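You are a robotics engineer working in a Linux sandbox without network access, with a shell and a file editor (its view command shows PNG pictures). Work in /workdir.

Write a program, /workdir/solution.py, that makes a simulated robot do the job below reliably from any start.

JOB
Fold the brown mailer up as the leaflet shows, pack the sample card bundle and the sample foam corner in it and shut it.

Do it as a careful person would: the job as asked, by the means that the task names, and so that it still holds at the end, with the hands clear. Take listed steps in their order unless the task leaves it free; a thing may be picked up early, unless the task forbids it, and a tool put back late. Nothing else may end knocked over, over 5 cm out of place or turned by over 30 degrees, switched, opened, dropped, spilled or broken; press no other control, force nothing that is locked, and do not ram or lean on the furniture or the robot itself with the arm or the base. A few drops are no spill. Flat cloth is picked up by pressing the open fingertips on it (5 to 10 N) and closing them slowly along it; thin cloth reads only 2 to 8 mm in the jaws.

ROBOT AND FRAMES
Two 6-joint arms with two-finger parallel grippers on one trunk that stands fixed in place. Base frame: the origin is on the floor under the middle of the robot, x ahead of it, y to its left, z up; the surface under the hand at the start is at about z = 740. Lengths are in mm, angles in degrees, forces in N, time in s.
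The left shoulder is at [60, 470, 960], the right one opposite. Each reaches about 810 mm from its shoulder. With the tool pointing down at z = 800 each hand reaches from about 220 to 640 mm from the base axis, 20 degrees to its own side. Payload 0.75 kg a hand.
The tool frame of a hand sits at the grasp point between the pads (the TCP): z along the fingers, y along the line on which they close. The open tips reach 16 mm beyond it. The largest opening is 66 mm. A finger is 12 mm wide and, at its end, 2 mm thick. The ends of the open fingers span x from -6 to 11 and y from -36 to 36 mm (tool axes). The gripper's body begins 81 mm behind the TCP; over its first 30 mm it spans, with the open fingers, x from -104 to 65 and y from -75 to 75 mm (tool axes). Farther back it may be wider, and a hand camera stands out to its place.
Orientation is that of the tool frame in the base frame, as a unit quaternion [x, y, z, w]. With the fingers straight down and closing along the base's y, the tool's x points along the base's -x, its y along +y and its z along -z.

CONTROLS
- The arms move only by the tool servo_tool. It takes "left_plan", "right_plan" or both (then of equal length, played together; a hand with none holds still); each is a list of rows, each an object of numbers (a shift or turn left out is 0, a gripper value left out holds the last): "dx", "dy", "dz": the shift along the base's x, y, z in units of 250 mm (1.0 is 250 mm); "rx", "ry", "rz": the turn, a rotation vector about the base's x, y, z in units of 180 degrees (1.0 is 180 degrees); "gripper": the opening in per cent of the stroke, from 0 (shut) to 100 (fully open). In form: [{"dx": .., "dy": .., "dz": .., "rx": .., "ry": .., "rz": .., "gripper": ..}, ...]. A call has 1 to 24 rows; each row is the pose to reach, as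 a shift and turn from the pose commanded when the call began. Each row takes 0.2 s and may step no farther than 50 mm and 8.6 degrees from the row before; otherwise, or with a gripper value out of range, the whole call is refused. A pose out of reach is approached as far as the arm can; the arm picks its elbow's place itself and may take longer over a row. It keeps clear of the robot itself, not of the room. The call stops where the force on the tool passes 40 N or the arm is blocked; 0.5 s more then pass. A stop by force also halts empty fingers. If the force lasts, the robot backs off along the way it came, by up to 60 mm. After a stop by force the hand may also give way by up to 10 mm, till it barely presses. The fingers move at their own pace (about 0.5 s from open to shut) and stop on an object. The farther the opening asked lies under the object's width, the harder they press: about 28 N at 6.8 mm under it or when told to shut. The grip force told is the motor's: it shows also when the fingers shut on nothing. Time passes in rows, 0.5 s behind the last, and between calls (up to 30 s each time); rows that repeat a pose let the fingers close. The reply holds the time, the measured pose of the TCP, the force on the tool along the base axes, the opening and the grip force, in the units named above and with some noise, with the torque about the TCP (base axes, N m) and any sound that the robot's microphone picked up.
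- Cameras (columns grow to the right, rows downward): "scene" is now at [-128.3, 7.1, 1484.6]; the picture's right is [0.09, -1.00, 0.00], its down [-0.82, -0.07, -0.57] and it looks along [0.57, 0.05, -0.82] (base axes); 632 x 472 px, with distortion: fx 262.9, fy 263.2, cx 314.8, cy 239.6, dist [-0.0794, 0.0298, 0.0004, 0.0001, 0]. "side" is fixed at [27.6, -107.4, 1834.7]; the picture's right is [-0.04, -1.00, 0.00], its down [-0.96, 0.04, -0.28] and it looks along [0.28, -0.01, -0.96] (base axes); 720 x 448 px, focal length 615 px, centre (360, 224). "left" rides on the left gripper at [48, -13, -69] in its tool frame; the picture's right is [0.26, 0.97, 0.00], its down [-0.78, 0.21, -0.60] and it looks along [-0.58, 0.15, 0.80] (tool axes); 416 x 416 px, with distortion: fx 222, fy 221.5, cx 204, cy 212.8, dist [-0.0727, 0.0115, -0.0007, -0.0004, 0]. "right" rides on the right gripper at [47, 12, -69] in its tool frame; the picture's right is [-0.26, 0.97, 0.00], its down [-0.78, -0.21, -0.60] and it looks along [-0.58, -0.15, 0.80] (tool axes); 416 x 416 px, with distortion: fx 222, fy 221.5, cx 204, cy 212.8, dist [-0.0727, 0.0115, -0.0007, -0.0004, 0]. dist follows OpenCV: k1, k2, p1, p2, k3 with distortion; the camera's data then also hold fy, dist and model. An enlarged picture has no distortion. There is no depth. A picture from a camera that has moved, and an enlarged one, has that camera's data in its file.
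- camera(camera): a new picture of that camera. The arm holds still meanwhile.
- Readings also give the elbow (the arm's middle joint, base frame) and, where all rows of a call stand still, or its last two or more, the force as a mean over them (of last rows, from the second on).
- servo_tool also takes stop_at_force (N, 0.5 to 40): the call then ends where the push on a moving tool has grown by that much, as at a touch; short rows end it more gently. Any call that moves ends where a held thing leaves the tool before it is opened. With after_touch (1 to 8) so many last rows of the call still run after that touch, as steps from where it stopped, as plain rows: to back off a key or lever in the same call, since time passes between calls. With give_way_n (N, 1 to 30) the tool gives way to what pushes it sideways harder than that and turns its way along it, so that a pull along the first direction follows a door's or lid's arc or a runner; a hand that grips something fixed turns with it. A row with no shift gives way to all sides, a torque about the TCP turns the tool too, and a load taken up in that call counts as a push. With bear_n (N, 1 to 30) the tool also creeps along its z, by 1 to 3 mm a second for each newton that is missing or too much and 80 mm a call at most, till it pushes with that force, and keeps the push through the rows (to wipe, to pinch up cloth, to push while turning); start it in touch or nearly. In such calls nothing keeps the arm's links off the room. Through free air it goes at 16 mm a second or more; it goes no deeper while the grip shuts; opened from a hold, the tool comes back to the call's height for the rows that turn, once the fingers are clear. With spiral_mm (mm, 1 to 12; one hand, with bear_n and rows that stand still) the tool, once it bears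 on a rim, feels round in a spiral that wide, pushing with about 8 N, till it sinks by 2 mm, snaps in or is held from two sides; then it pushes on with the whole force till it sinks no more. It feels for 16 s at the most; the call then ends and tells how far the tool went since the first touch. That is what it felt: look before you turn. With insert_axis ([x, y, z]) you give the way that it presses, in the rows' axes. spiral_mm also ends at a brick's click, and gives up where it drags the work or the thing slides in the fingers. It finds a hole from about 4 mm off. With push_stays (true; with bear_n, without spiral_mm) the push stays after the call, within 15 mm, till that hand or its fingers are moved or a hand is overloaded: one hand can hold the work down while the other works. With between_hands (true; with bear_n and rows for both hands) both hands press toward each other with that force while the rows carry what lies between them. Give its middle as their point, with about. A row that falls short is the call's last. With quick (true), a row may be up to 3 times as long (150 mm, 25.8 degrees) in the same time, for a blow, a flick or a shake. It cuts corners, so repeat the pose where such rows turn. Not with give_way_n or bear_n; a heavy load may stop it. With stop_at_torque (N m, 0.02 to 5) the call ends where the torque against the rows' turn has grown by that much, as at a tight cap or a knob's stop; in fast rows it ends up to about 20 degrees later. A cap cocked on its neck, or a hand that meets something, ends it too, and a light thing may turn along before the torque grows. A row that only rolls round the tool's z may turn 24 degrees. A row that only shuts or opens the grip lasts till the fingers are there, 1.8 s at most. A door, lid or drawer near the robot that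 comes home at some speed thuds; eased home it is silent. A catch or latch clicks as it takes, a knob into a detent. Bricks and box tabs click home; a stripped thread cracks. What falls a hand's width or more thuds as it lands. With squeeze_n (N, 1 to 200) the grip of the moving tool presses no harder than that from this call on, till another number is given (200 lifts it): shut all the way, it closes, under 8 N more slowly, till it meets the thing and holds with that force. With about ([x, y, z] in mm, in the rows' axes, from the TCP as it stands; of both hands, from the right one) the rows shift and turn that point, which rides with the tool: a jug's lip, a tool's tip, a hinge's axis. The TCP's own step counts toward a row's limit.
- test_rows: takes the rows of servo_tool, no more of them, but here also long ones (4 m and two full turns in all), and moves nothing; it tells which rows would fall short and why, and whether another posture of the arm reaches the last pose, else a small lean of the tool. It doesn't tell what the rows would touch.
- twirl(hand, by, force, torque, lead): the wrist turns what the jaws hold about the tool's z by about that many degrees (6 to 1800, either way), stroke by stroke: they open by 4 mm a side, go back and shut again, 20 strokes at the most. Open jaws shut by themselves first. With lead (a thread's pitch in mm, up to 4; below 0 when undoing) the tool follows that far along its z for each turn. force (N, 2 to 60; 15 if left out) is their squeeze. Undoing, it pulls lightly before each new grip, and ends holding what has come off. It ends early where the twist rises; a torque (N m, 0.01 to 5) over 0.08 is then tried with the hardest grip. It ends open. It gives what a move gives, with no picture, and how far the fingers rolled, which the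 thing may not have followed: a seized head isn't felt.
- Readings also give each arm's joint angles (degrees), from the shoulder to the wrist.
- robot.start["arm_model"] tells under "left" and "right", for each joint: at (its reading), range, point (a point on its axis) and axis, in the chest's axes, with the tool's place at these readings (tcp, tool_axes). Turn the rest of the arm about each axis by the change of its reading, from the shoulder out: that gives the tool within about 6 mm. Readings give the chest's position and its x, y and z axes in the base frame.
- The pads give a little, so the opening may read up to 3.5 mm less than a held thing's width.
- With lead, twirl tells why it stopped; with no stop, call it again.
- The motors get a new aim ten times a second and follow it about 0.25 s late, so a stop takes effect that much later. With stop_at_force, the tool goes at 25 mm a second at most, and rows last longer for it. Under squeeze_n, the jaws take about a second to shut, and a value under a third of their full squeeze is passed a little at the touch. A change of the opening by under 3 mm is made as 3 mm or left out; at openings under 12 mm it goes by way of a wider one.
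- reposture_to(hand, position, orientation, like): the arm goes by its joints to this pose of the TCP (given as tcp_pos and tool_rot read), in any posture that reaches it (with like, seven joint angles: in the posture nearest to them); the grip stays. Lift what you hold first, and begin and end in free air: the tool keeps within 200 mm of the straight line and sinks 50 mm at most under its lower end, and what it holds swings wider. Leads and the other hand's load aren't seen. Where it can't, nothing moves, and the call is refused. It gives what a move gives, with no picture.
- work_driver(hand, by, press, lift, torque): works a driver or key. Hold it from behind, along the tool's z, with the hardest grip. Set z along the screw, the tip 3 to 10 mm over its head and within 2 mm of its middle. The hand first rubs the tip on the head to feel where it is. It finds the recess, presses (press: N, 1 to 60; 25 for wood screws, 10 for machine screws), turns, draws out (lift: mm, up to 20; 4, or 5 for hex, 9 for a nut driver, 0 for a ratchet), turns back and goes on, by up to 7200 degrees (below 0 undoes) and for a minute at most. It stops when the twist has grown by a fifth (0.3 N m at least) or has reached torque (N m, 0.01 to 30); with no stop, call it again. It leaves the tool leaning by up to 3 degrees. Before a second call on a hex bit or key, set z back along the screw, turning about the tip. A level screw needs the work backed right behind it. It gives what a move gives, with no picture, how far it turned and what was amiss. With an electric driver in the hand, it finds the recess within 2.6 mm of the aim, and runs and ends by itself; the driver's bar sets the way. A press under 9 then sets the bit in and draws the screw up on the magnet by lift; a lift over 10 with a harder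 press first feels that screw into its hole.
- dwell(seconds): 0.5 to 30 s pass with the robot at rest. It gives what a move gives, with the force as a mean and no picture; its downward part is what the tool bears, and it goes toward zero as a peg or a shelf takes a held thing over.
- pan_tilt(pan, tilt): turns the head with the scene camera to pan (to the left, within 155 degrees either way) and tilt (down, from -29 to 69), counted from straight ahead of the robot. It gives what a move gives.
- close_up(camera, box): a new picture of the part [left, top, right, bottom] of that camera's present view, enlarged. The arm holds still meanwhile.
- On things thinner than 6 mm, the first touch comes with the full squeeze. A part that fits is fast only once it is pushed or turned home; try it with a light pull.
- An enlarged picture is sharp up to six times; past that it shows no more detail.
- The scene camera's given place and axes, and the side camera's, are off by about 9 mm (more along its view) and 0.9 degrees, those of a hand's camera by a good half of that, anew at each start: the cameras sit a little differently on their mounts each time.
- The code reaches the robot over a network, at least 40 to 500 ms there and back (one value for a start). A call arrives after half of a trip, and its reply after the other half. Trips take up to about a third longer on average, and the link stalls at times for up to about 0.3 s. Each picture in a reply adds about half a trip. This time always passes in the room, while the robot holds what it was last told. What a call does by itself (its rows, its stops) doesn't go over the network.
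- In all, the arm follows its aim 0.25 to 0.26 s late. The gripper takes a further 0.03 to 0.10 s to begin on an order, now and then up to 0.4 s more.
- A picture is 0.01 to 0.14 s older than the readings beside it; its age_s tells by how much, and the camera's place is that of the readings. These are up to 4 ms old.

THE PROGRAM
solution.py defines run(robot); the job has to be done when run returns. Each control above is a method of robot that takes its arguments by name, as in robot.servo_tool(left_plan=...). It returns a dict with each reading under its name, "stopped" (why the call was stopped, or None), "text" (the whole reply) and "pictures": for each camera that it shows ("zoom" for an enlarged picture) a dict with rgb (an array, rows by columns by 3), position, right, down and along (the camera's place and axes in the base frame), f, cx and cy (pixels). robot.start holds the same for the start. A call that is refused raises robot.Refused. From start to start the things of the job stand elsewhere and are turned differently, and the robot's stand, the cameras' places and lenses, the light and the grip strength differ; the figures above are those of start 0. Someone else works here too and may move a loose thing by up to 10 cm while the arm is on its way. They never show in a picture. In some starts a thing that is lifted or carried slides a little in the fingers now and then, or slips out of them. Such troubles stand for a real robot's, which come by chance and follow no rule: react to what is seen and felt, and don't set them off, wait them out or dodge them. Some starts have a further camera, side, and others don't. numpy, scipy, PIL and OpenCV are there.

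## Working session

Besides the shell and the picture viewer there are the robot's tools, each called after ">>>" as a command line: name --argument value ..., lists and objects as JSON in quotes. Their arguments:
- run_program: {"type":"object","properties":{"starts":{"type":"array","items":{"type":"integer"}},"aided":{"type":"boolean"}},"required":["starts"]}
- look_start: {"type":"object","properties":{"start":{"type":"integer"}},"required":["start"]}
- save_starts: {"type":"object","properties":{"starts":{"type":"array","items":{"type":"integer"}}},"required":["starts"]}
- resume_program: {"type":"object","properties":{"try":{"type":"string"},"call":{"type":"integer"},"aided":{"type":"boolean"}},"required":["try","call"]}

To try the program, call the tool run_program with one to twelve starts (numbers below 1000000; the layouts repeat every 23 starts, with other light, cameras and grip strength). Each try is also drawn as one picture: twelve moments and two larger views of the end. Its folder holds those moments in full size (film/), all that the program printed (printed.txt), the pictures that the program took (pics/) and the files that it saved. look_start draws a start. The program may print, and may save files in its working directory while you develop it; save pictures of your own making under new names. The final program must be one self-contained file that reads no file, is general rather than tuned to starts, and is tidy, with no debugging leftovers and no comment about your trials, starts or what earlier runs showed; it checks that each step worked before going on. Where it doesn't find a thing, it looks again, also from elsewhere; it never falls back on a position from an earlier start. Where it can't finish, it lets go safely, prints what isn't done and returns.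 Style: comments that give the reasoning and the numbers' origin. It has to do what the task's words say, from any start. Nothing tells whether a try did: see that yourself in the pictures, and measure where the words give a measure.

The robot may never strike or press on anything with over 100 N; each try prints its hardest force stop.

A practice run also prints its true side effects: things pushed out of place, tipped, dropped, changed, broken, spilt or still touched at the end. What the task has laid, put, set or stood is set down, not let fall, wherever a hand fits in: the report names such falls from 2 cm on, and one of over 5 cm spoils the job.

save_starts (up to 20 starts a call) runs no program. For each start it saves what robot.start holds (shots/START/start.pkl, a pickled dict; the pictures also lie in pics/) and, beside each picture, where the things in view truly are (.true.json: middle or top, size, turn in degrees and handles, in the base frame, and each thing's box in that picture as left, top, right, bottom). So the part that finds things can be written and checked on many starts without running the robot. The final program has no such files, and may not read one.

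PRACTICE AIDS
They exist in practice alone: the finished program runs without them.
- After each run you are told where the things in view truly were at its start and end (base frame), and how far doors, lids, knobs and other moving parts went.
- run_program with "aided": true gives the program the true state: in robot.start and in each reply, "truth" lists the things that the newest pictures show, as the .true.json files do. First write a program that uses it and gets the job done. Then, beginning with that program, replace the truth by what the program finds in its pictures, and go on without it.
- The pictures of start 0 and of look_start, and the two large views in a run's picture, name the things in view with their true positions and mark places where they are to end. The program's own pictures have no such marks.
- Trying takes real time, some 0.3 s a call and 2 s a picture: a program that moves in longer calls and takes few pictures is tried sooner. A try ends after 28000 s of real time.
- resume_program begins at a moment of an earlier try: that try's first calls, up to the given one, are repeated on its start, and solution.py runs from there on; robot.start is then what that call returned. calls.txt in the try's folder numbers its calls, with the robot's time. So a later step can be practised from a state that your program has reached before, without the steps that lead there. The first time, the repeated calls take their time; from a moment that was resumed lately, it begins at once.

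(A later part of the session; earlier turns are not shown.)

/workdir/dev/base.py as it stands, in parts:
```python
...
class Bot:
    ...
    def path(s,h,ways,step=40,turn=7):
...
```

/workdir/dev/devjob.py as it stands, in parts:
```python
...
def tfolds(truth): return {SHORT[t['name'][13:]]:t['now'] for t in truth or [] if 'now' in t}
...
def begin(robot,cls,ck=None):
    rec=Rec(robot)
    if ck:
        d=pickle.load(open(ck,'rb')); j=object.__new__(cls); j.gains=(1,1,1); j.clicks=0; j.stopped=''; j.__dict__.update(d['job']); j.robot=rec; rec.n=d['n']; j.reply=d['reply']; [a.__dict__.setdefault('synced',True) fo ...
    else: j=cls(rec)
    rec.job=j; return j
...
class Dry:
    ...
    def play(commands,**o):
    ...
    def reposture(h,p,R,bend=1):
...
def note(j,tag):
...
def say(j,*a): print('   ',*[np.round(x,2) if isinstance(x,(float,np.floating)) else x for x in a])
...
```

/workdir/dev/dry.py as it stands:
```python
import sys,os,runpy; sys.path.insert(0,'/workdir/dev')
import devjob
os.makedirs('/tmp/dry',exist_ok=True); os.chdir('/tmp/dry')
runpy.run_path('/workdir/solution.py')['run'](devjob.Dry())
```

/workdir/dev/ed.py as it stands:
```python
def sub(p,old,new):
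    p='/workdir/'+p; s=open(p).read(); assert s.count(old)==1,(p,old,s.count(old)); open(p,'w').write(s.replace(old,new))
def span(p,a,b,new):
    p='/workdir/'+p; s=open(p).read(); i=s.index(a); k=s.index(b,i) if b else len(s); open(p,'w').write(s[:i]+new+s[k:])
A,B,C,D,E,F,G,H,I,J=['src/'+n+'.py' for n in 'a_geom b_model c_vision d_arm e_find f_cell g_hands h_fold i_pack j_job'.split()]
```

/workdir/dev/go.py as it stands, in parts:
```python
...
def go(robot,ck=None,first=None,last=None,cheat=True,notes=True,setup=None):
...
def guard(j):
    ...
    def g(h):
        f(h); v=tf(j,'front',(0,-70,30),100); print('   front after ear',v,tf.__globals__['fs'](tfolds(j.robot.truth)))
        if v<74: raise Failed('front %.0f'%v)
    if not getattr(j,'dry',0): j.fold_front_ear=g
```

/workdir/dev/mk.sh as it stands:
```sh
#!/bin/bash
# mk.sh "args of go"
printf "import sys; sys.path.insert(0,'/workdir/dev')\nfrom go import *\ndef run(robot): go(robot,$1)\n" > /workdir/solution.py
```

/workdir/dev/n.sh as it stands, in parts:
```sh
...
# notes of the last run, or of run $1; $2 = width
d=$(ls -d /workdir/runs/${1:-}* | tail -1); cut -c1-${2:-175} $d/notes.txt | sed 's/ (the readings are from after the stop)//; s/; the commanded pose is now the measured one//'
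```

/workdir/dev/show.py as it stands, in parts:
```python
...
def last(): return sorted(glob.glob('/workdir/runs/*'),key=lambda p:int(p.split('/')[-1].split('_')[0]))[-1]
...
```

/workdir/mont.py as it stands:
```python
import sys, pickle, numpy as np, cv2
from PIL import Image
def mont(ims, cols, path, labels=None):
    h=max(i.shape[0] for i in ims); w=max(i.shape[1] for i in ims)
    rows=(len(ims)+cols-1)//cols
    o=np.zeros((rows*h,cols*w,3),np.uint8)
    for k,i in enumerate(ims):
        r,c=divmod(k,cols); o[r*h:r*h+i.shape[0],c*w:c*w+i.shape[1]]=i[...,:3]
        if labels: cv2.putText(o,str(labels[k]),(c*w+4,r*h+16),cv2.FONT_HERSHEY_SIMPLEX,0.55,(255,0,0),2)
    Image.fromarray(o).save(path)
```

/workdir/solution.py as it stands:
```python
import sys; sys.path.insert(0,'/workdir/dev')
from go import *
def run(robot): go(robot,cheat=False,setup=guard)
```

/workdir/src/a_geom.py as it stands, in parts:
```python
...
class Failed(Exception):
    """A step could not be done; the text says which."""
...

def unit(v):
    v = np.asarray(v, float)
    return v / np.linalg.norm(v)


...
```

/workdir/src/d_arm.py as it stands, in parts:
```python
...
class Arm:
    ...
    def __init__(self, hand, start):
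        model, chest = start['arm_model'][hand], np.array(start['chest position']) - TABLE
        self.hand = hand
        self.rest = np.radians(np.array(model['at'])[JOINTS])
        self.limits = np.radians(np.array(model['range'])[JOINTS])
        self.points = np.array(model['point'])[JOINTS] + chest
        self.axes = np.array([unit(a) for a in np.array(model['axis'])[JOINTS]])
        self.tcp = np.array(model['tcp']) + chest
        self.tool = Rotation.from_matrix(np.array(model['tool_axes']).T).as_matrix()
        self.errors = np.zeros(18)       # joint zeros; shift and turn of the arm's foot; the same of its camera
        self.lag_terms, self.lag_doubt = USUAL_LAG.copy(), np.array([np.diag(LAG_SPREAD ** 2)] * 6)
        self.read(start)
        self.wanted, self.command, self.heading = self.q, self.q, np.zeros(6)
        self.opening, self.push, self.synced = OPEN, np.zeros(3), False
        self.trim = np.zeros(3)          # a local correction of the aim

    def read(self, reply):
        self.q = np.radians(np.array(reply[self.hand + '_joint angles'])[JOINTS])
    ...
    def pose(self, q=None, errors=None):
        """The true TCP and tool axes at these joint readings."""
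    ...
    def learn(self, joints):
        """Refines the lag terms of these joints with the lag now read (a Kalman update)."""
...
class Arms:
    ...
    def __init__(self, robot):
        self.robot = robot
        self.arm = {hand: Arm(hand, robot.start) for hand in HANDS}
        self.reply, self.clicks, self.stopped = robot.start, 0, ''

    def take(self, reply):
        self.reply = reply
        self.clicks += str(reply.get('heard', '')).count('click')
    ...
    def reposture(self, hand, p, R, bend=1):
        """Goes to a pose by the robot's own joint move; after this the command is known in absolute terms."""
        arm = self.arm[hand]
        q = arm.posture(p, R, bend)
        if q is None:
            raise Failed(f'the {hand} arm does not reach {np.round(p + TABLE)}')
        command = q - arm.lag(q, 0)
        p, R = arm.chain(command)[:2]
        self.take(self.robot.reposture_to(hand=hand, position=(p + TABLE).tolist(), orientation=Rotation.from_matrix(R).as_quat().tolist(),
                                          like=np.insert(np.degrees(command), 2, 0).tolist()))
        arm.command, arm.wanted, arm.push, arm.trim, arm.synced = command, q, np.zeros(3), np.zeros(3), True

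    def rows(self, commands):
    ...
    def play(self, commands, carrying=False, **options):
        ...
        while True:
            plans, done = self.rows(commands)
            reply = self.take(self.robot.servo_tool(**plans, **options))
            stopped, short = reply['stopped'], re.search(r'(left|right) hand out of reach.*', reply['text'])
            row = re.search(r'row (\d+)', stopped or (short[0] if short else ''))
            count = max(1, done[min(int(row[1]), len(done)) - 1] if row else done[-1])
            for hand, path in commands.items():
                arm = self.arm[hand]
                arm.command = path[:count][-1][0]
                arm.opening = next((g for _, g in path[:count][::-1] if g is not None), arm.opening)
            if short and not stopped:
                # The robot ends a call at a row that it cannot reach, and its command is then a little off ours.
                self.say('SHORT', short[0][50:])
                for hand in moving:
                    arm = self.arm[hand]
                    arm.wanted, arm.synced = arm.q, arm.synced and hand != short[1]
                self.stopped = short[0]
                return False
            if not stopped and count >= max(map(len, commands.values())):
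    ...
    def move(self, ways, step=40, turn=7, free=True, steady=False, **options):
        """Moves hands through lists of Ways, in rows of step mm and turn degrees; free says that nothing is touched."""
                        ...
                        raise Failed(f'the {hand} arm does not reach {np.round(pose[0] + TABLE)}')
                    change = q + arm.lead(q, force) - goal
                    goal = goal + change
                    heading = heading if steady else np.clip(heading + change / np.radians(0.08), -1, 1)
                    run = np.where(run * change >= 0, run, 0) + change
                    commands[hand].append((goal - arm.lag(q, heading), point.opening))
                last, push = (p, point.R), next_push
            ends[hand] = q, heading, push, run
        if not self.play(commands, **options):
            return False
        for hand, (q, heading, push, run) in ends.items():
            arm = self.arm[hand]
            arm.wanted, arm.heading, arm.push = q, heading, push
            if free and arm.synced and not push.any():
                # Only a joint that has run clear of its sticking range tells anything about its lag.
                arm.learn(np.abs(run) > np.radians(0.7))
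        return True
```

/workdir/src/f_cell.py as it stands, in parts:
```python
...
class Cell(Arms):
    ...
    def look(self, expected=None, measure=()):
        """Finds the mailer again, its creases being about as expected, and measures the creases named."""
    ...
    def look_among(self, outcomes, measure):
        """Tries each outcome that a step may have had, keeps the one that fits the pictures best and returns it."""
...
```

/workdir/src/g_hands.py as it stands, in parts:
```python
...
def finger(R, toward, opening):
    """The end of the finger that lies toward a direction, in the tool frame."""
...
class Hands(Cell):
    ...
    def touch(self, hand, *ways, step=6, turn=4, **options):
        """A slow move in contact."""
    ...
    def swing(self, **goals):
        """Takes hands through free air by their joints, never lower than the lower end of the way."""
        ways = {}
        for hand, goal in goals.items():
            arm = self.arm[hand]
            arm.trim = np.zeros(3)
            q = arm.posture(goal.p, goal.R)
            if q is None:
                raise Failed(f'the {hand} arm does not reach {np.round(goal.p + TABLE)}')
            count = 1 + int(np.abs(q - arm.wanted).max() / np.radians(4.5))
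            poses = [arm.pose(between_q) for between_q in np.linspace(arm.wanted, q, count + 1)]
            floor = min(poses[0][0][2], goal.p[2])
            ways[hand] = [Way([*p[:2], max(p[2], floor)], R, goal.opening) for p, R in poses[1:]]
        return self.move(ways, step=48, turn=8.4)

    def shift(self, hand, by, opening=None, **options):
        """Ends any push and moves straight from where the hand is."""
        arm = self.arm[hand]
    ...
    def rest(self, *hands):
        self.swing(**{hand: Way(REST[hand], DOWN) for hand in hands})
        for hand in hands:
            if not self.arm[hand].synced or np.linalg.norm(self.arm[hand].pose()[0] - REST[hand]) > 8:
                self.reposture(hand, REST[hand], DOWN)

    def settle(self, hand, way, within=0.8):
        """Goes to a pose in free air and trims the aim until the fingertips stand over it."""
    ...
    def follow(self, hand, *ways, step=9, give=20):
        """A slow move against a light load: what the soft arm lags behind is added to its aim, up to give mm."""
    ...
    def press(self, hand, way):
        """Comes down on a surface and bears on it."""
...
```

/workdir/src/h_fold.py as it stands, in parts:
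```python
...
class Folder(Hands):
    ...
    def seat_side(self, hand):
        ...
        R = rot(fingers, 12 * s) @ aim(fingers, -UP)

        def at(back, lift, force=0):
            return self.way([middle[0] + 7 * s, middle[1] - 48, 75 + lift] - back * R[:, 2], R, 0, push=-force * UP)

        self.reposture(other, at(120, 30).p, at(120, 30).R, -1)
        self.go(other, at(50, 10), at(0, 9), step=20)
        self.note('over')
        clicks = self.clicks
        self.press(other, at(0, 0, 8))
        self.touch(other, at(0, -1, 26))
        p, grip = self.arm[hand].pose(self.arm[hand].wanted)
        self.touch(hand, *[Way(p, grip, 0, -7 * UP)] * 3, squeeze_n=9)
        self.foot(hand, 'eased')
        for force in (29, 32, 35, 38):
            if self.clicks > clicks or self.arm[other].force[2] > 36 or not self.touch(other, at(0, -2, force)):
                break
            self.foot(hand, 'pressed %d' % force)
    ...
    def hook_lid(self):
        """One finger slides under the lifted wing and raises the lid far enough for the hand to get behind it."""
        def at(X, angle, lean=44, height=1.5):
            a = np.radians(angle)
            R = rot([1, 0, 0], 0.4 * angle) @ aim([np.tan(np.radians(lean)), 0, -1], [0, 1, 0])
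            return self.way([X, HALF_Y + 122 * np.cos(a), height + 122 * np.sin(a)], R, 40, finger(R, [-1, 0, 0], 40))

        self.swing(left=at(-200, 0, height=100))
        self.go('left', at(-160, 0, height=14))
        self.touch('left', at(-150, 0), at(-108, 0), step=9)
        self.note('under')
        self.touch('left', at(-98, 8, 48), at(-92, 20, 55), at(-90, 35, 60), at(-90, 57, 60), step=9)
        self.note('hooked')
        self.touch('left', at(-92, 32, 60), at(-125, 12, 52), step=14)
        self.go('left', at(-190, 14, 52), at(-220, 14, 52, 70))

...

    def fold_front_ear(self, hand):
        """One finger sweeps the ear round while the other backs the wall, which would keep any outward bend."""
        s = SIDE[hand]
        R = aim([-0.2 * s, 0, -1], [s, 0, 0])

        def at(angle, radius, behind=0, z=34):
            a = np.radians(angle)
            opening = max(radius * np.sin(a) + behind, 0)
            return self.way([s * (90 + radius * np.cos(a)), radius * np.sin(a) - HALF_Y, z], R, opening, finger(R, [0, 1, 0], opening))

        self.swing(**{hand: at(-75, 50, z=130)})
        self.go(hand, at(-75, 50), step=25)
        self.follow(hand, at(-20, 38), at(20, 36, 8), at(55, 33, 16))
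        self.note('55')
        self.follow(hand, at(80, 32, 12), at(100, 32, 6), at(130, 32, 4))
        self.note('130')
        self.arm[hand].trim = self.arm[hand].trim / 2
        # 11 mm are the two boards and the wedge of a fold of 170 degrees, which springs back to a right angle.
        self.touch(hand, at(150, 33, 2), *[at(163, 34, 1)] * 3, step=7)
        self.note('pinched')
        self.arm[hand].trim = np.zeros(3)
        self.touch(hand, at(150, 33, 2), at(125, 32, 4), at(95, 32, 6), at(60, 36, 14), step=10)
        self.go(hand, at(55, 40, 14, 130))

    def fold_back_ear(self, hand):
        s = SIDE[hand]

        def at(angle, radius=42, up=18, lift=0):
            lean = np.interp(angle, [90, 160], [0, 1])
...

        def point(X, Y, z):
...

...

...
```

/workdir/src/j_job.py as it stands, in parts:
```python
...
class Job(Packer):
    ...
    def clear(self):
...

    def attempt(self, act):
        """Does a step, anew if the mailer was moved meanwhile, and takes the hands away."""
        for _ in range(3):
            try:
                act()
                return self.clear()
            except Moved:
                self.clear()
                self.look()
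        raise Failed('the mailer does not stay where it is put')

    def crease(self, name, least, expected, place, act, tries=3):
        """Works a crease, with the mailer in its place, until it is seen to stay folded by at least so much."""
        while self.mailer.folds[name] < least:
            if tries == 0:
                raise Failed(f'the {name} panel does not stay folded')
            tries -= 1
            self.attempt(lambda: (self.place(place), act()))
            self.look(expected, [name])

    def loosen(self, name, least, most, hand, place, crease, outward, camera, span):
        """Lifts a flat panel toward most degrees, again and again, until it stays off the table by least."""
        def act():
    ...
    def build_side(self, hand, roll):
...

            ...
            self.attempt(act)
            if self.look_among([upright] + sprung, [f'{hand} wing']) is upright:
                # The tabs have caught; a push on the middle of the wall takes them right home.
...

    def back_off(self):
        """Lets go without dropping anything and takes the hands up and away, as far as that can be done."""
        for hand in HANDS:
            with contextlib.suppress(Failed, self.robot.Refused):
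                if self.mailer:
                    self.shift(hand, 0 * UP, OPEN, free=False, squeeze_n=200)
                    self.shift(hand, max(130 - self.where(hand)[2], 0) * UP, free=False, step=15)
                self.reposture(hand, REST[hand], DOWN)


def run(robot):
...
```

```bash
cd /workdir; cut -c1-190 runs/108_start17/notes.txt | sed 's/ (the readings are from after the stop)//; s/; the commanded pose is now the measured one//' | head -70; cat dev/show.py | head -12
```

```text
CK cal 50
#55 look 251 88 -111 (+3 -1 +0 t0)  
CK space 55
    drag (-115, 85, 5) (115, 85, 5)
#65 look 323 117 -76 (+4 -0 -0 t0)  
    drag (-125, 35, 5) (195, 0, 5)
#75 look 337 117 -69 (+4 -1 +0 t0)  
    landed [1.  3.6 2.1] -2.11 [-0.1, 1.19, -0.28] [ 2.6  1.9 36.6]
    landed [ 0.8 -1.8  0.3] -2.51 [-0.24, 0.98, -0.25] [ 2.2  1.8 31.6]
    bitten 61.3 11.0 [-0.3  1.1 30.5]
    tilted 60.4 11.5 [-1.8  2.5 21.1]
#93 look 333 119 -69 (+4 -0 +0 t0) front=19/24 
    landed [0.9 0.1 0.3] -2.5 [0.57, -0.94, -0.02] [ 2.3 -1.9 28.9]
    bitten 55.4 8.1 [ 2.  -0.6 31.4]
    tilted 51.5 11.1 [-0.7  2.6 20.6]
#107 look 333 119 -69 (+4 +0 +0 t0) front=36/38 
    landed [ 0.7 -2.3  0.2] -2.47 [-0.83, -0.5, -0.02] [-1.1  2.  29.1]
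    bitten 54.0 11.5 [ 0.3 -0.9 22.6]
    tilted 50.9 11.3 [-4.   2.2 22.2]
#124 look 335 117 -69 (+4 -1 -0 t0) lw=21/21 
STOP 132 stopped in row 7 (left hand): the force on the tool passed its limit at 40 N
  under l[-127,188,16] w40 F[-1,0,1] r[75,-40,5] w0 F[-2,2,24] |  [331,118,-69,0] 
  hooked l[-87,121,116] w40 F[0,3,-3] r[75,-40,4] w0 F[-1,1,27] | back=44 lw=46 lid=8 [332,118,-70,0] 
  in l[-67,232,25] w0 F[-1,-2,1] r[75,-40,4] w0 F[-1,0,26] | back=15 [332,118,-70,0] 
  70 l[-53,90,70] w0 F[0,6,2] r[75,-42,4] w0 F[1,-1,29] | back=48 lid=49 [325,117,-66,0] 
  over l[-3,26,37] w0 F[-1,8,6] r[76,-43,4] w0 F[2,-1,30] | back=127 lid=-18 [324,117,-65,0]  c[-286, 146, 8] yaw-139 t0 f[399, -134, 8] yaw-77 t0
#157 look 326 116 -66 (+4 -1 -1 t0) back=56/60 
CK back 157
    drag (-30, 15, 5) (195, 0, 5)
#167 look 395 14 -86 (+4 -1 -1 t0)  
    landed [-0.6 -0.8 -0.5] -2.31 [-1.02, 0.02, -0.05] [-1.6  1.5 29.4]
    bitten 63.5 11.7 [-2.9  1.2 27.9]
    tilted 61.0 11.7 [-1.5  0.3 20.6]
#182 look 395 13 -85 (+3 -1 -0 t0) li=23/24 
    landed [ 0.2 -1.1  0.5] -2.36 [0.6, 0.02, 0.11] [-2.7 -1.5 27.4]
    bitten 64.4 10.8 [-1.8 -2.  26.5]
    tilted 60.7 11.4 [-2.8 -1.7 20.3]
#196 look 395 13 -85 (+3 -1 -0 t0) ri=24/24 
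  shut 2 l[-47,-62,4] w11 F[-6,-4,18] r[75,22,8] w0 F[-1,2,25] | front=75 [391,15,-84,0] 
  130 l[-32,-30,35] w0 F[0,-5,2] r[75,22,8] w0 F[-1,2,27] | front=133 [391,15,-85,0] 
  152 l[-33,-17,21] w0 F[2,-11,21] r[75,22,8] w0 F[-2,3,28] | front=161 lfe=-77 rfe=-77 [392,15,-85,0] 
#223 look 395 14 -85 (+4 -0 -0 t0) front=90/nan 
CK front 223
  55 l[-109,-52,33] w42 F[-2,-3,1] r[64,7,8] w0 F[-4,2,24] | front=133 lfe=0 rfe=-39 [393,15,-86,0] 
  130 l[-69,-45,34] w28 F[-3,-2,2] r[64,7,8] w0 F[-3,1,27] | front=132 lfe=-6 rfe=-38 [393,15,-86,0] 
  pinched l[-60,-53,33] w11 F[-3,-2,1] r[64,7,8] w0 F[-2,2,27] | front=112 lfe=-7 rfe=-38 [393,15,-86,0] 
   front after ear 87.1 back=54 front=87 lfe=-7 rfe=-38 ri=24
#248 look 397 13 -87 (+4 -1 -0 t0) lfe=-8/-7 
  55 l[-119,-46,31] w41 F[-21,-10,9] r[66,7,8] w0 F[4,-1,32] | front=129 lfe=11 lo=-7 lt=5 rfe=-38 [398,12,-89,2] 
STOP 265 stopped in row 2 (right hand): the force on the tool passed its limit at 41 N
STOP 267 stopped in row 6 (left hand): the force on the tool passed its limit at 40 N
STOP 269 stopped in row 6 (left hand): the force on the tool passed its limit at 41 N
STOP 271 stopped in row 7 (left hand): the force on the tool passed its limit at 42 N
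STOP 273 stopped in row 7 (left hand): the force on the tool passed its limit at 40 N
STOP 275 stopped in row 7 (left hand): the force on the tool passed its limit at 40 N
  130 l[-105,-24,25] w28 F[2,1,1] r[78,16,8] w0 F[9,-1,31] | front=113 lfe=3 rfe=-38 [417,2,-97,0] 
STOP 278 stopped in row 11 (right hand): the force on the tool passed its limit at 46 N
  pinched l[-93,-30,28] w11 F[1,0,0] r[78,17,8] w0 F[7,-2,32] | front=103 lfe=-2 rfe=-38 [416,2,-97,0] 
STOP 281 stopped in row 4 (right hand): the force on the tool passed its limit at 42 N
   front after ear 87.2 back=53 front=87 lfe=-2 rfe=-38 ri=24
#292 look 419 0 -97 (+4 -1 +0 t0) lfe=-4/-2 
    drag (-125, 35, 5) (125, -15, 5)
#302 look 399 6 -91 (+4 -1 -0 t0)  
  55 l[-120,-45,32] w41 F[-23,-12,14] r[67,8,8] w0 F[6,-2,36] | front=125 lfe=16 lo=-10 lt=7 rfe=-38 [400,5,-93,2] 
STOP 315 stopped in row 2 (right hand): the force on the tool passed its limit at 43 N
STOP 319 stopped in row 2 (left hand): the force on the tool passed its limit at 42 N
STOP 321 stopped in row 6 (left hand): the force on the tool passed its limit at 40 N
STOP 323 stopped in row 6 (right hand): the force on the tool passed its limit at 42 N
STOP 325 stopped in row 5 (right hand): the force on the tool passed its limit at 43 N
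STOP 327 stopped in row 5 (right hand): the force on the tool passed its limit at 43 N
import sys,glob,pickle,numpy as np,cv2
sys.path.insert(0,'/workdir')
from mont import *
def last(): return sorted(glob.glob('/workdir/runs/*'),key=lambda p:int(p.split('/')[-1].split('_')[0]))[-1]
def rundir(a):
    if a=='-': return last()
    n,_,s=str(a).partition(':'); return sorted(glob.glob('/workdir/runs/%03d_start%s'%(int(n),s or '*')))[0]
if __name__=='__main__':
    d=rundir(sys.argv[1]); L=pickle.load(open(d+'/log.pkl','rb'))
    cols=int(sys.argv[2]); sc=float(sys.argv[3]); idx=eval(sys.argv[4]) if len(sys.argv)>4 else range(len(L))
    idx=[i for i in idx if i<len(L)]
    ims=[cv2.resize(L[i][1]['rgb'],None,fx=sc,fy=sc,interpolation=cv2.INTER_AREA) for i in idx]
```

```bash
cd /workdir/dev; python3 - <<'EOF'
from ed import *
span(H,'    def fold_front_ear(self, hand):','    def fold_back_ear(self, hand):','''    def sweep_front_ear(self, hand):
        """Leads the ear past a right angle with one finger's inner face, low down, or the wall would fold instead."""
        s = SIDE[hand]

        def at(angle, radius=40, z=10, opening=34):
            a, roll = np.radians([angle, np.clip(angle, -30, 90)])
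            ahead = np.array([-s * np.sin(roll), np.cos(roll), 0])
            R = aim([0, np.interp(angle, [45, 95, 115], [0.14, 0, -0.15]), -1], [s * np.cos(roll), np.sin(roll), 0])
            return self.way([s * (90 + radius * np.cos(a)), radius * np.sin(a) - HALF_Y, z], R, opening, finger(R, -ahead, opening))

        self.swing(**{hand: at(-62, 42, 110, 50)})
        self.go(hand, at(-62, 42, 14, 50), step=20)
        self.touch(hand, *[at(a) for a in (-30, 0, 30, 60, 90, 112)], step=7, turn=7)
        self.note('112')
        self.touch(hand, at(90), at(65), at(42), step=12, turn=8)
        self.go(hand, at(42, 40, 85))

    def pinch_front_ear(self, hand):
        """One finger takes the ear on round while the other backs the wall, which would keep any outward bend."""
        s = SIDE[hand]
        R = aim([-0.2 * s, 0, -1], [s, 0, 0])

        def at(angle, radius, behind, z=34):
            a = np.radians(angle)
            opening = radius * np.sin(a) + behind
            return self.way([s * (90 + radius * np.cos(a)), radius * np.sin(a) - HALF_Y, z], R, opening, finger(R, [0, 1, 0], opening))

        self.go(hand, at(10, 42, 16, 85), at(10, 42, 16), step=25)
        self.follow(hand, at(50, 34, 16), at(80, 32, 12))
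        self.note('80')
        self.follow(hand, at(100, 32, 6), at(130, 32, 4))
        self.note('130')
        self.arm[hand].trim = self.arm[hand].trim / 2
        # 11 mm are the two boards and the wedge of a fold of 170 degrees, which springs back to a right angle.
        self.touch(hand, at(150, 33, 2), *[at(163, 34, 1)] * 3, step=7)
        self.note('pinched')
        self.arm[hand].trim = np.zeros(3)
        self.touch(hand, at(150, 33, 2), at(125, 32, 4), at(95, 32, 6), at(60, 36, 14), step=10)
        self.go(hand, at(55, 40, 14, 130))

    def fold_front_ear(self, hand):
        self.sweep_front_ear(hand)
        self.pinch_front_ear(hand)

''')
sub(H,'''        def at(X, angle, lean=44, height=1.5):
            a = np.radians(angle)
''','''        def at(X, angle, lean=44, lift=0):
            # The tip keeps to the lower half of the gap under the wing; on the table it would jam.
            a, height = np.radians(angle), lift + 0.25 * min(self.mailer.folds['left wing'], 22) * (angle == 0) + 1.5 * (angle > 0)
''')
sub(H,"self.swing(left=at(-200, 0, height=100))\n        self.go('left', at(-160, 0, height=14))","self.swing(left=at(-200, 0, lift=95))\n        self.go('left', at(-160, 0, lift=10))")
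sub(A,'''def unit(v):''','''class Blocked(Failed):
    """A hand keeps running into something."""


def unit(v):''')
sub(D,'''        self.trim = np.zeros(3)          # a local correction of the aim
''','''        self.trim = np.zeros(3)          # a local correction of the aim
        self.trail = []                  # the commands and openings since the hand was last in free air
''')
sub(D,'''        self.reply, self.clicks, self.stopped = robot.start, 0, ''
''','''        self.reply, self.clicks, self.stopped = robot.start, 0, ''
        self.patience = np.inf           # how many more stops the present step may meet
        self.order = list(HANDS)         # the hand that moved last comes first
''')
sub(D,'''        arm.command, arm.wanted, arm.push, arm.trim, arm.synced = command, q, np.zeros(3), np.zeros(3), True
''','''        arm.command, arm.wanted, arm.push, arm.trim, arm.synced, arm.trail = command, q, np.zeros(3), np.zeros(3), True, []
''')
sub(D,'''                arm.command = path[:count][-1][0]
                arm.opening = next((g for _, g in path[:count][::-1] if g is not None), arm.opening)
''','''                for arm.command, opening in path[:count]:
                    arm.opening = arm.opening if opening is None else opening
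                    arm.trail.append((arm.command, arm.opening))
''')
sub(D,'''        if not self.play(commands, **options):
            return False
''','''        self.order.sort(key=lambda hand: hand not in ways)
        if not self.play(commands, **options):
            self.patience -= 1
            if self.patience < 0:
                raise Blocked(f'the {self.order[0]} hand is blocked')
            return False
''')
sub(D,'''                arm.learn(np.abs(run) > np.radians(0.7))
        return True
''','''                arm.learn(np.abs(run) > np.radians(0.7))
        return True

    def retreat(self):
        """Takes the hands back into free air the way they came, first the one that moved last."""
        for hand in self.order:
            arm = self.arm[hand]
            if len(arm.trail) > 1:
                here = np.argmin([np.linalg.norm(arm.pose(q + arm.lag(q, 0))[0] - arm.pose()[0]) for q, _ in arm.trail])
                self.play({hand: arm.trail[here::-1]}, squeeze_n=200)
                arm.wanted, arm.push, arm.trail = arm.q, np.zeros(3), []
''')
sub(G,'''        return self.move(ways, step=48, turn=8.4)
''','''        self.move(ways, step=48, turn=8.4)
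        for hand in goals:
            del self.arm[hand].trail[:-1]
''')
sub(G,'''        self.swing(**{hand: Way(REST[hand], DOWN) for hand in hands})
        for hand in hands:''','''        for hand in hands:
            if self.arm[hand].q[4] < 0:              # an upturned wrist has to pass through its singular place
                self.reposture(hand, REST[hand], DOWN)
        self.swing(**{hand: Way(REST[hand], DOWN) for hand in hands})
        for hand in hands:''')
span(J,'    def attempt(self, act):','    def crease(self','''    def attempt(self, act):
        """Does a step, anew if the mailer was moved meanwhile, and takes the hands away; the caller checks the result.

        One stop may be the joints' friction; at the second the step is broken off.
        """
        for _ in range(4):
            trouble, self.patience = None, 1
            try:
                act()
            except (Moved, Blocked) as reason:
                trouble = reason
            self.patience = np.inf
            if trouble:
                self.say('TROUBLE', trouble)
                self.retreat()
            self.clear()
            if not isinstance(trouble, Moved):
                return
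            self.look()
        raise trouble

''')
sub(J,"self.look_among([upright] + sprung,","self.look_among([upright, {}] + sprung,")
span(J,'    def back_off(self):','def run(robot)','''    def back_off(self):
        """Lets go by undoing the last moves, which also puts back what a hand carries, and takes the hands away."""
        self.patience = np.inf
        with contextlib.suppress(Failed, self.robot.Refused):
            self.retreat()
            for hand in HANDS:
                self.reposture(hand, REST[hand], DOWN)


''')
sub(H,'''        clicks = self.clicks
        self.press(other''','''        clicks, self.patience = self.clicks, self.patience + 2      # the tabs take nearly the robot's limit of 40 N
        self.press(other''')
sub('dev/devjob.py',"j.clicks=0; j.stopped='';","j.clicks=0; j.stopped=''; j.patience=np.inf; j.order=list(HANDS);")
sub('dev/devjob.py',"[a.__dict__.setdefault('synced',True) for a in j.arm.values()]","[(a.__dict__.setdefault('synced',True),a.__dict__.setdefault('trail',[])) for a in j.arm.values()]")
sub('dev/go.py',"if v<74: raise Failed('front %.0f'%v)","if v<74 or tfolds(j.robot.truth).get(h+' front ear',90)<60: raise Failed('front %.0f'%v)")
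EOF
cd ..; dev/mk.sh "last='right'"; ST=2 PAN=body python3 dev/dry.py 2>&1 | cut -c1-200; grep -n "swing(" src/*.py | grep -v "self.swing(" 
```

```text
== cal
    park card bundle 7.25 [370. 440.   0.] -0.3
== space
== back
   ! place:69 drag:53 l rail:lid=-1; l rail:right wing=2;
   ! raise_front:262 touch:40 arms=4(d405/d405);
   ! raise_front:263 touch:40 arms=3(d405/d405);
   ! overfold_front:276 go:36 l deck=10(rail);
   ! overfold_front:277 touch:40 l deck=9(rail);
   ! overfold_front:279 touch:40 arms=14(d405/d405);
   ! overfold_front:281 touch:40 arms=15(d405/d405);
== front
   ! fold_back_ear:344 touch:40 l rail:left wing=-1;
== ears
   ! place:69 drag:53 r d405:right wing=6;
   ! shift:67 go:36 r d405:right wing=6;
   ! act:139 seat_side:193 arms=16(f+/rail); l q5=1;
   ! seat_side:194 go:36 arms=8(rail/rail);
   ! seat_side:200 touch:40 arms=9(rail/rail);
   ! shift:67 go:36 arms=8(rail/rail);
   ! seat_side:213 go:36 arms=15(f-/d405);
   ! act:139 seat_side:214 l q5=0;
== right
src/g_hands.py:45:    def swing(self, **goals):
```

```bash
cd /workdir; dev/mk.sh "cheat=False,setup=guard"
```

```text
(no output)
```

>>> run_program --starts '[3,17,9,4]' --aided true

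```text
start 3: the program ran to its end; ended at 576 s after 325 calls; force stops 1, the hardest at 40 N; side effects: none; picture: runs/109_start3/film.png
truly, at the start (base frame, mm): brown mailer middle [372.0, 7.0, 741.0], turned -53.0 degrees; sample card bundle middle [593.0, 298.0, 748.0], turned -44.0 degrees; brown mailer inside top [375.0, 9.0, 743.0], turned -53.0 degrees; sample foam corner middle [356.0, -371.0, 748.0], turned -116.0 degrees; brown mailer right front ear middle [372.0, -137.0, 741.0], turned to -0.0 degrees (shut 90.0, open 0.0); brown mailer front wall middle [302.0, -46.0, 741.0], turned to 0.0 degrees (shut 90.0, open 0.0); brown mailer right outer wall middle [448.0, -93.0, 741.0], turned to -0.0 degrees (shut 90.0, open 0.0); brown mailer right wall top middle [469.0, -120.0, 741.0], turned to 0.0 degrees (shut 90.0, open 0.0); brown mailer right inner wall middle [489.0, -148.0, 741.0], turned to 0.0 degrees (shut 90.0, open 0.0); brown mailer left front ear middle [234.0, 46.0, 741.0], turned to -0.0 degrees (shut 90.0, open 0.0); brown mailer right back ear middle [511.0, -32.0, 741.0], turned to 0.0 degrees (shut 90.0, open 0.0); brown mailer back wall middle [442.0, 60.0, 741.0], turned to -0.0 degrees (shut 90.0, open 0.0); brown mailer left outer wall middle [297.0, 107.0, 741.0], turned to -0.0 degrees (shut 90.0, open 0.0); brown mailer left wall top middle [276.0, 135.0, 741.0], turned to 0.0 degrees (shut 90.0, open 0.0)
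truly, at the end (base frame, mm): brown mailer middle [397.0, 22.0, 741.0], turned -96.0 degrees; sample card bundle middle [417.0, 444.0, 748.0], turned -29.0 degrees; brown mailer inside top [401.0, 22.0, 743.0], turned -96.0 degrees; sample foam corner middle [356.0, -371.0, 748.0], turned -116.0 degrees; brown mailer left inner wall middle [416.0, 213.0, 754.0], turned to 23.7 degrees (shut 90.0, open 0.0); brown mailer right inner wall middle [378.0, -170.0, 751.0], turned to 18.5 degrees (shut 90.0, open 0.0); brown mailer left wall top middle [413.0, 181.0, 742.0], turned to -0.2 degrees (shut 90.0, open 0.0); brown mailer left front ear middle [368.0, 115.0, 776.0], turned to 91.1 degrees (shut 90.0, open 0.0); brown mailer right wall top middle [381.0, -137.0, 742.0], turned to -1.4 degrees (shut 90.0, open 0.0); brown mailer left outer wall middle [410.0, 147.0, 742.0], turned to 0.0 degrees (shut 90.0, open 0.0); brown mailer right front ear middle [342.0, -80.0, 775.0], turned to 46.5 degrees (shut 90.0, open 0.0); brown mailer right outer wall middle [385.0, -102.0, 742.0], turned to 0.1 degrees (shut 90.0, open 0.0); brown mailer left back ear middle [484.0, 129.0, 765.0], turned to 0.1 degrees (shut 90.0, open 0.0); brown mailer left lid wing middle [534.0, 113.0, 837.0], turned to 19.2 degrees (shut 90.0, open 0.0); brown mailer right back ear middle [461.0, -100.0, 765.0], turned to 0.0 degrees (shut 90.0, open 0.0); brown mailer right lid wing middle [519.0, -96.0, 832.0], turned to -0.7 degrees (shut 90.0, open 0.0)
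truly, parts that move: brown mailer right front ear turns from 90 (shut) to 0 (open) degrees: -0 at the start, -41.2 to 114.5 on the way, 46.5 at the end; brown mailer front wall turns from 90 (shut) to 0 (open) degrees: 0 at the start, 0 to 151.4 on the way, 78.5 at the end; brown mailer right outer wall turns from 90 (shut) to 0 (open) degrees: -0 at the start, -0 to 0.4 on the way, 0.1 at the end; brown mailer right wall top turns from 90 (shut) to 0 (open) degrees: 0 at the start, -1.5 to 0.2 on the way, -1.4 at the end; brown mailer right inner wall turns from 90 (shut) to 0 (open) degrees: 0 at the start, 0 to 55.9 on the way, 18.5 at the end; brown mailer left front ear turns from 90 (shut) to 0 (open) degrees: -0 at the start, -41.2 to 167.3 on the way, 91.1 at the end; brown mailer right back ear turns from 90 (shut) to 0 (open) degrees: 0 at the start, 0 to 0 on the way, 0 at the end; brown mailer back wall turns from 90 (shut) to 0 (open) degrees: -0 at the start, -0.2 to 126.4 on the way, 50.4 at the end
FAILED front 82

start 17: the program ran to its end; ended at 1279 s after 604 calls; force stops 0; side effects: none; picture: runs/109_start17/film.png
truly, at the start (base frame, mm): brown mailer middle [248.0, 89.0, 741.0], turned -111.0 degrees; sample card bundle middle [371.0, 436.0, 748.0], turned 152.0 degrees; brown mailer inside top [251.0, 88.0, 743.0], turned -111.0 degrees; sample foam corner middle [351.0, -303.0, 748.0], turned -146.0 degrees; brown mailer right lid wing middle [374.0, -71.0, 741.0], turned to 0.0 degrees (shut 90.0, open 0.0); brown mailer right back ear middle [289.0, -49.0, 741.0], turned to 0.0 degrees (shut 90.0, open 0.0); brown mailer lid middle [411.0, 28.0, 741.0], turned to -0.0 degrees (shut 90.0, open 0.0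); brown mailer back wall middle [330.0, 58.0, 741.0], turned to -0.0 degrees (shut 90.0, open 0.0); brown mailer tuck flap middle [489.0, -1.0, 741.0], turned to -0.0 degrees (shut 90.0, open 0.0); brown mailer right outer wall middle [204.0, -28.0, 741.0], turned to -0.0 degrees (shut 90.0, open 0.0); brown mailer left inner wall middle [316.0, 271.0, 741.0], turned to 0.0 degrees (shut 90.0, open 0.0); brown mailer right wall top middle [192.0, -61.0, 741.0], turned to 0.0 degrees (shut 90.0, open 0.0); brown mailer left lid wing middle [448.0, 126.0, 741.0], turned to 0.0 degrees (shut 90.0, open 0.0); brown mailer left back ear middle [369.0, 166.0, 741.0], turned to 0.0 degrees (shut 90.0, open 0.0); brown mailer left wall top middle [304.0, 239.0, 741.0], turned to 0.0 degrees (shut 90.0, open 0.0); brown mailer right inner wall middle [180.0, -93.0, 741.0], turned to 0.0 degrees (shut 90.0, open 0.0)
truly, at the end (base frame, mm): brown mailer middle [340.0, 7.0, 741.0], turned -90.0 degrees; sample card bundle middle [341.0, 35.0, 751.0], turned 90.0 degrees; brown mailer inside top [344.0, 7.0, 743.0], turned -90.0 degrees; sample foam corner middle [351.0, -303.0, 748.0], turned -146.0 degrees; brown mailer left lid wing middle [393.0, 112.0, 860.0], turned to 17.5 degrees (shut 90.0, open 0.0); brown mailer right lid wing middle [401.0, -98.0, 860.0], turned to -1.4 degrees (shut 90.0, open 0.0); brown mailer left wall top middle [340.0, 97.0, 804.0], turned to 93.7 degrees (shut 90.0, open 0.0); brown mailer left outer wall middle [340.0, 101.0, 773.0], turned to 89.6 degrees (shut 90.0, open 0.0); brown mailer right wall top middle [341.0, -83.0, 804.0], turned to 93.7 degrees (shut 90.0, open 0.0); brown mailer left front ear middle [308.0, 97.0, 772.0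], turned to 89.5 degrees (shut 90.0, open 0.0); brown mailer left inner wall middle [340.0, 94.0, 773.0], turned to 85.7 degrees (shut 90.0, open 0.0); brown mailer left back ear middle [372.0, 98.0, 772.0], turned to 89.5 degrees (shut 90.0, open 0.0); brown mailer right outer wall middle [341.0, -86.0, 773.0], turned to 89.6 degrees (shut 90.0, open 0.0); brown mailer right front ear middle [309.0, -83.0, 772.0], turned to 89.5 degrees (shut 90.0, open 0.0); brown mailer right inner wall middle [341.0, -79.0, 773.0], turned to 85.6 degrees (shut 90.0, open 0.0); mailer leaflet middle [610.0, -227.0, 873.0], turned -95.0 degrees
truly, parts that move: brown mailer right lid wing turns from 90 (shut) to 0 (open) degrees: 0 at the start, -1.5 to 4.1 on the way, -1.4 at the end; brown mailer right back ear turns from 90 (shut) to 0 (open) degrees: 0 at the start, -3 to 158.9 on the way, 89.5 at the end; brown mailer lid turns from 90 (shut) to 0 (open) degrees: -0 at the start, -13.7 to 49.3 on the way, -2.3 at the end; brown mailer back wall turns from 90 (shut) to 0 (open) degrees: -0 at the start, -0 to 124.6 on the way, 89.4 at the end; brown mailer tuck flap turns from 90 (shut) to 0 (open) degrees: -0 at the start, -0 to 0.1 on the way, 0.1 at the end; brown mailer right outer wall turns from 90 (shut) to 0 (open) degrees: -0 at the start, -0.1 to 90.5 on the way, 89.6 at the end; brown mailer left inner wall turns from 90 (shut) to 0 (open) degrees: 0 at the start, 0 to 135.5 on the way, 85.7 at the end; brown mailer right wall top turns from 90 (shut) to 0 (open) degrees: 0 at the start, -0.8 to 95 on the way, 93.7 at the end
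FAILED the card bundle is not in the box

start 9: the program ran to its end; ended at 266 s after 155 calls; force stops 0; side effects: none; picture: runs/109_start9/film.png
truly, at the start (base frame, mm): brown mailer middle [311.0, -40.0, 741.0], turned -162.0 degrees; sample card bundle middle [613.0, 189.0, 748.0], turned 93.0 degrees; brown mailer inside top [312.0, -43.0, 743.0], turned -162.0 degrees; sample foam corner middle [239.0, -383.0, 748.0], turned 166.0 degrees; mailer leaflet middle [296.0, -602.0, 873.0], turned -135.0 degrees; brown mailer tuck flap middle [389.0, -285.0, 741.0], turned to -0.0 degrees (shut 90.0, open 0.0); brown mailer lid middle [364.0, -206.0, 741.0], turned to -0.0 degrees (shut 90.0, open 0.0); brown mailer right lid wing middle [264.0, -238.0, 741.0], turned to 0.0 degrees (shut 90.0, open 0.0); brown mailer left lid wing middle [464.0, -174.0, 741.0], turned to 0.0 degrees (shut 90.0, open 0.0)
truly, at the end (base frame, mm): brown mailer middle [338.0, 75.0, 742.0], turned -69.0 degrees; sample card bundle middle [528.0, 324.0, 748.0], turned 150.0 degrees; brown mailer inside top [342.0, 77.0, 743.0], turned -69.0 degrees; sample foam corner middle [239.0, -383.0, 748.0], turned 166.0 degrees; mailer leaflet middle [296.0, -602.0, 873.0], turned -135.0 degrees; brown mailer left inner wall middle [267.0, 256.0, 742.0], turned to 0.1 degrees (shut 90.0, open 0.0); brown mailer left wall top middle [280.0, 224.0, 742.0], turned to -0.1 degrees (shut 90.0, open 0.0); brown mailer left back ear middle [377.0, 214.0, 742.0], turned to 0.1 degrees (shut 90.0, open 0.0); brown mailer left outer wall middle [293.0, 192.0, 742.0], turned to 0.0 degrees (shut 90.0, open 0.0); brown mailer left lid wing middle [462.0, 237.0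, 742.0], turned to 0.5 degrees (shut 90.0, open 0.0); brown mailer left front ear middle [221.0, 153.0, 759.0], turned to 0.0 degrees (shut 90.0, open 0.0); brown mailer back wall middle [420.0, 107.0, 742.0], turned to -0.0 degrees (shut 90.0, open 0.0); brown mailer right inner wall middle [409.0, -106.0, 742.0], turned to 0.1 degrees (shut 90.0, open 0.0); brown mailer lid middle [501.0, 139.0, 741.0], turned to 0.0 degrees (shut 90.0, open 0.0); brown mailer right front ear middle [305.0, -61.0, 759.0], turned to 0.0 degrees (shut 90.0, open 0.0); brown mailer right wall top middle [396.0, -74.0, 742.0], turned to -0.1 degrees (shut 90.0, open 0.0)
truly, parts that move: brown mailer tuck flap turns from 90 (shut) to 0 (open) degrees: -0 at the start, -0 to 0.1 on the way, 0.1 at the end; brown mailer lid turns from 90 (shut) to 0 (open) degrees: -0 at the start, -0.1 to -0 on the way, 0 at the end; brown mailer right lid wing turns from 90 (shut) to 0 (open) degrees: 0 at the start, 0 to 0.2 on the way, 0.2 at the end; brown mailer left lid wing turns from 90 (shut) to 0 (open) degrees: 0 at the start, 0 to 0.5 on the way, 0.5 at the end; brown mailer left front ear turns from 90 (shut) to 0 (open) degrees: -0 at the start, -0 to -0 on the way, 0 at the end; brown mailer front wall turns from 90 (shut) to 0 (open) degrees: 0 at the start, 0 to 74.7 on the way, 36 at the end; brown mailer right back ear turns from 90 (shut) to 0 (open) degrees: 0 at the start, 0 to 0.1 on the way, 0.1 at the end; brown mailer back wall turns from 90 (shut) to 0 (open) degrees: -0 at the start, -0 to 0.1 on the way, -0 at the end
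FAILED the left arm does not reach [468. 222. 774.]

start 4: the program ran to its end; ended at 641 s after 373 calls; force stops 1, the hardest at 40 N; side effects: none; picture: runs/109_start4/film.png
truly, at the start (base frame, mm): brown mailer middle [354.0, 116.0, 741.0], turned -79.0 degrees; sample card bundle middle [606.0, 333.0, 748.0], turned -4.0 degrees; brown mailer inside top [358.0, 117.0, 743.0], turned -79.0 degrees; sample foam corner middle [311.0, -274.0, 748.0], turned -94.0 degrees; brown mailer right front ear middle [290.0, -13.0, 741.0], turned to -0.0 degrees (shut 90.0, open 0.0); brown mailer right wall top middle [384.0, -41.0, 741.0], turned to 0.0 degrees (shut 90.0, open 0.0); brown mailer right outer wall middle [377.0, -7.0, 741.0], turned to -0.0 degrees (shut 90.0, open 0.0); brown mailer right inner wall middle [390.0, -75.0, 741.0], turned to 0.0 degrees (shut 90.0, open 0.0); brown mailer front wall middle [268.0, 100.0, 741.0], turned to 0.0 degrees (shut 90.0, open 0.0); brown mailer right back ear middle [460.0, 19.0, 741.0], turned to 0.0 degrees (shut 90.0, open 0.0); brown mailer left back ear middle [418.0, 245.0, 741.0], turned to 0.0 degrees (shut 90.0, open 0.0); brown mailer left outer wall middle [331.0, 239.0, 741.0], turned to -0.0 degrees (shut 90.0, open 0.0); brown mailer left wall top middle [324.0, 273.0, 741.0], turned to 0.0 degrees (shut 90.0, open 0.0); brown mailer left inner wall middle [318.0, 307.0, 741.0], turned to 0.0 degrees (shut 90.0, open 0.0); brown mailer left lid wing middle [506.0, 252.0, 741.0], turned to 0.0 degrees (shut 90.0, open 0.0); brown mailer back wall middle [441.0, 132.0, 741.0], turned to -0.0 degrees (shut 90.0, open 0.0)
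truly, at the end (base frame, mm): brown mailer middle [388.0, 31.0, 741.0], turned -100.0 degrees; sample card bundle middle [447.0, 440.0, 748.0], turned -31.0 degrees; brown mailer inside top [392.0, 30.0, 743.0], turned -100.0 degrees; sample foam corner middle [327.0, -321.0, 748.0], turned -150.0 degrees; brown mailer left inner wall middle [421.0, 220.0, 754.0], turned to 24.3 degrees (shut 90.0, open 0.0); brown mailer left wall top middle [415.0, 188.0, 742.0], turned to -0.5 degrees (shut 90.0, open 0.0); brown mailer right inner wall middle [355.0, -159.0, 750.0], turned to 17.2 degrees (shut 90.0, open 0.0); brown mailer left front ear middle [370.0, 125.0, 773.0], turned to 90.0 degrees (shut 90.0, open 0.0); brown mailer left outer wall middle [409.0, 154.0, 742.0], turned to 0.1 degrees (shut 90.0, open 0.0); brown mailer right wall top middle [360.0, -127.0, 742.0], turned to -1.4 degrees (shut 90.0, open 0.0); brown mailer left back ear middle [483.0, 131.0, 765.0], turned to 0.2 degrees (shut 90.0, open 0.0); brown mailer right outer wall middle [366.0, -92.0, 742.0], turned to 0.2 degrees (shut 90.0, open 0.0); brown mailer right front ear middle [333.0, -64.0, 773.0], turned to 57.6 degrees (shut 90.0, open 0.0); brown mailer right lid wing middle [502.0, -96.0, 831.0], turned to -0.5 degrees (shut 90.0, open 0.0); brown mailer right back ear middle [443.0, -95.0, 764.0], turned to 0.0 degrees (shut 90.0, open 0.0); brown mailer left lid wing middle [532.0, 111.0, 836.0], turned to 20.8 degrees (shut 90.0, open 0.0)
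truly, parts that move: brown mailer right front ear turns from 90 (shut) to 0 (open) degrees: -0 at the start, -78.1 to 112.9 on the way, 57.6 at the end; brown mailer right wall top turns from 90 (shut) to 0 (open) degrees: 0 at the start, -1.5 to 0.3 on the way, -1.4 at the end; brown mailer right outer wall turns from 90 (shut) to 0 (open) degrees: -0 at the start, -0 to 0.8 on the way, 0.2 at the end; brown mailer right inner wall turns from 90 (shut) to 0 (open) degrees: 0 at the start, -0.1 to 56.4 on the way, 17.2 at the end; brown mailer front wall turns from 90 (shut) to 0 (open) degrees: 0 at the start, 0 to 161.4 on the way, 86.1 at the end; brown mailer right back ear turns from 90 (shut) to 0 (open) degrees: 0 at the start, 0 to 0 on the way, 0 at the end; brown mailer left back ear turns from 90 (shut) to 0 (open) degrees: 0 at the start, 0 to 0.2 on the way, 0.2 at the end; brown mailer left outer wall turns from 90 (shut) to 0 (open) degrees: -0 at the start, -0 to 0.3 on the way, 0.1 at the end
FAILED front 92
```

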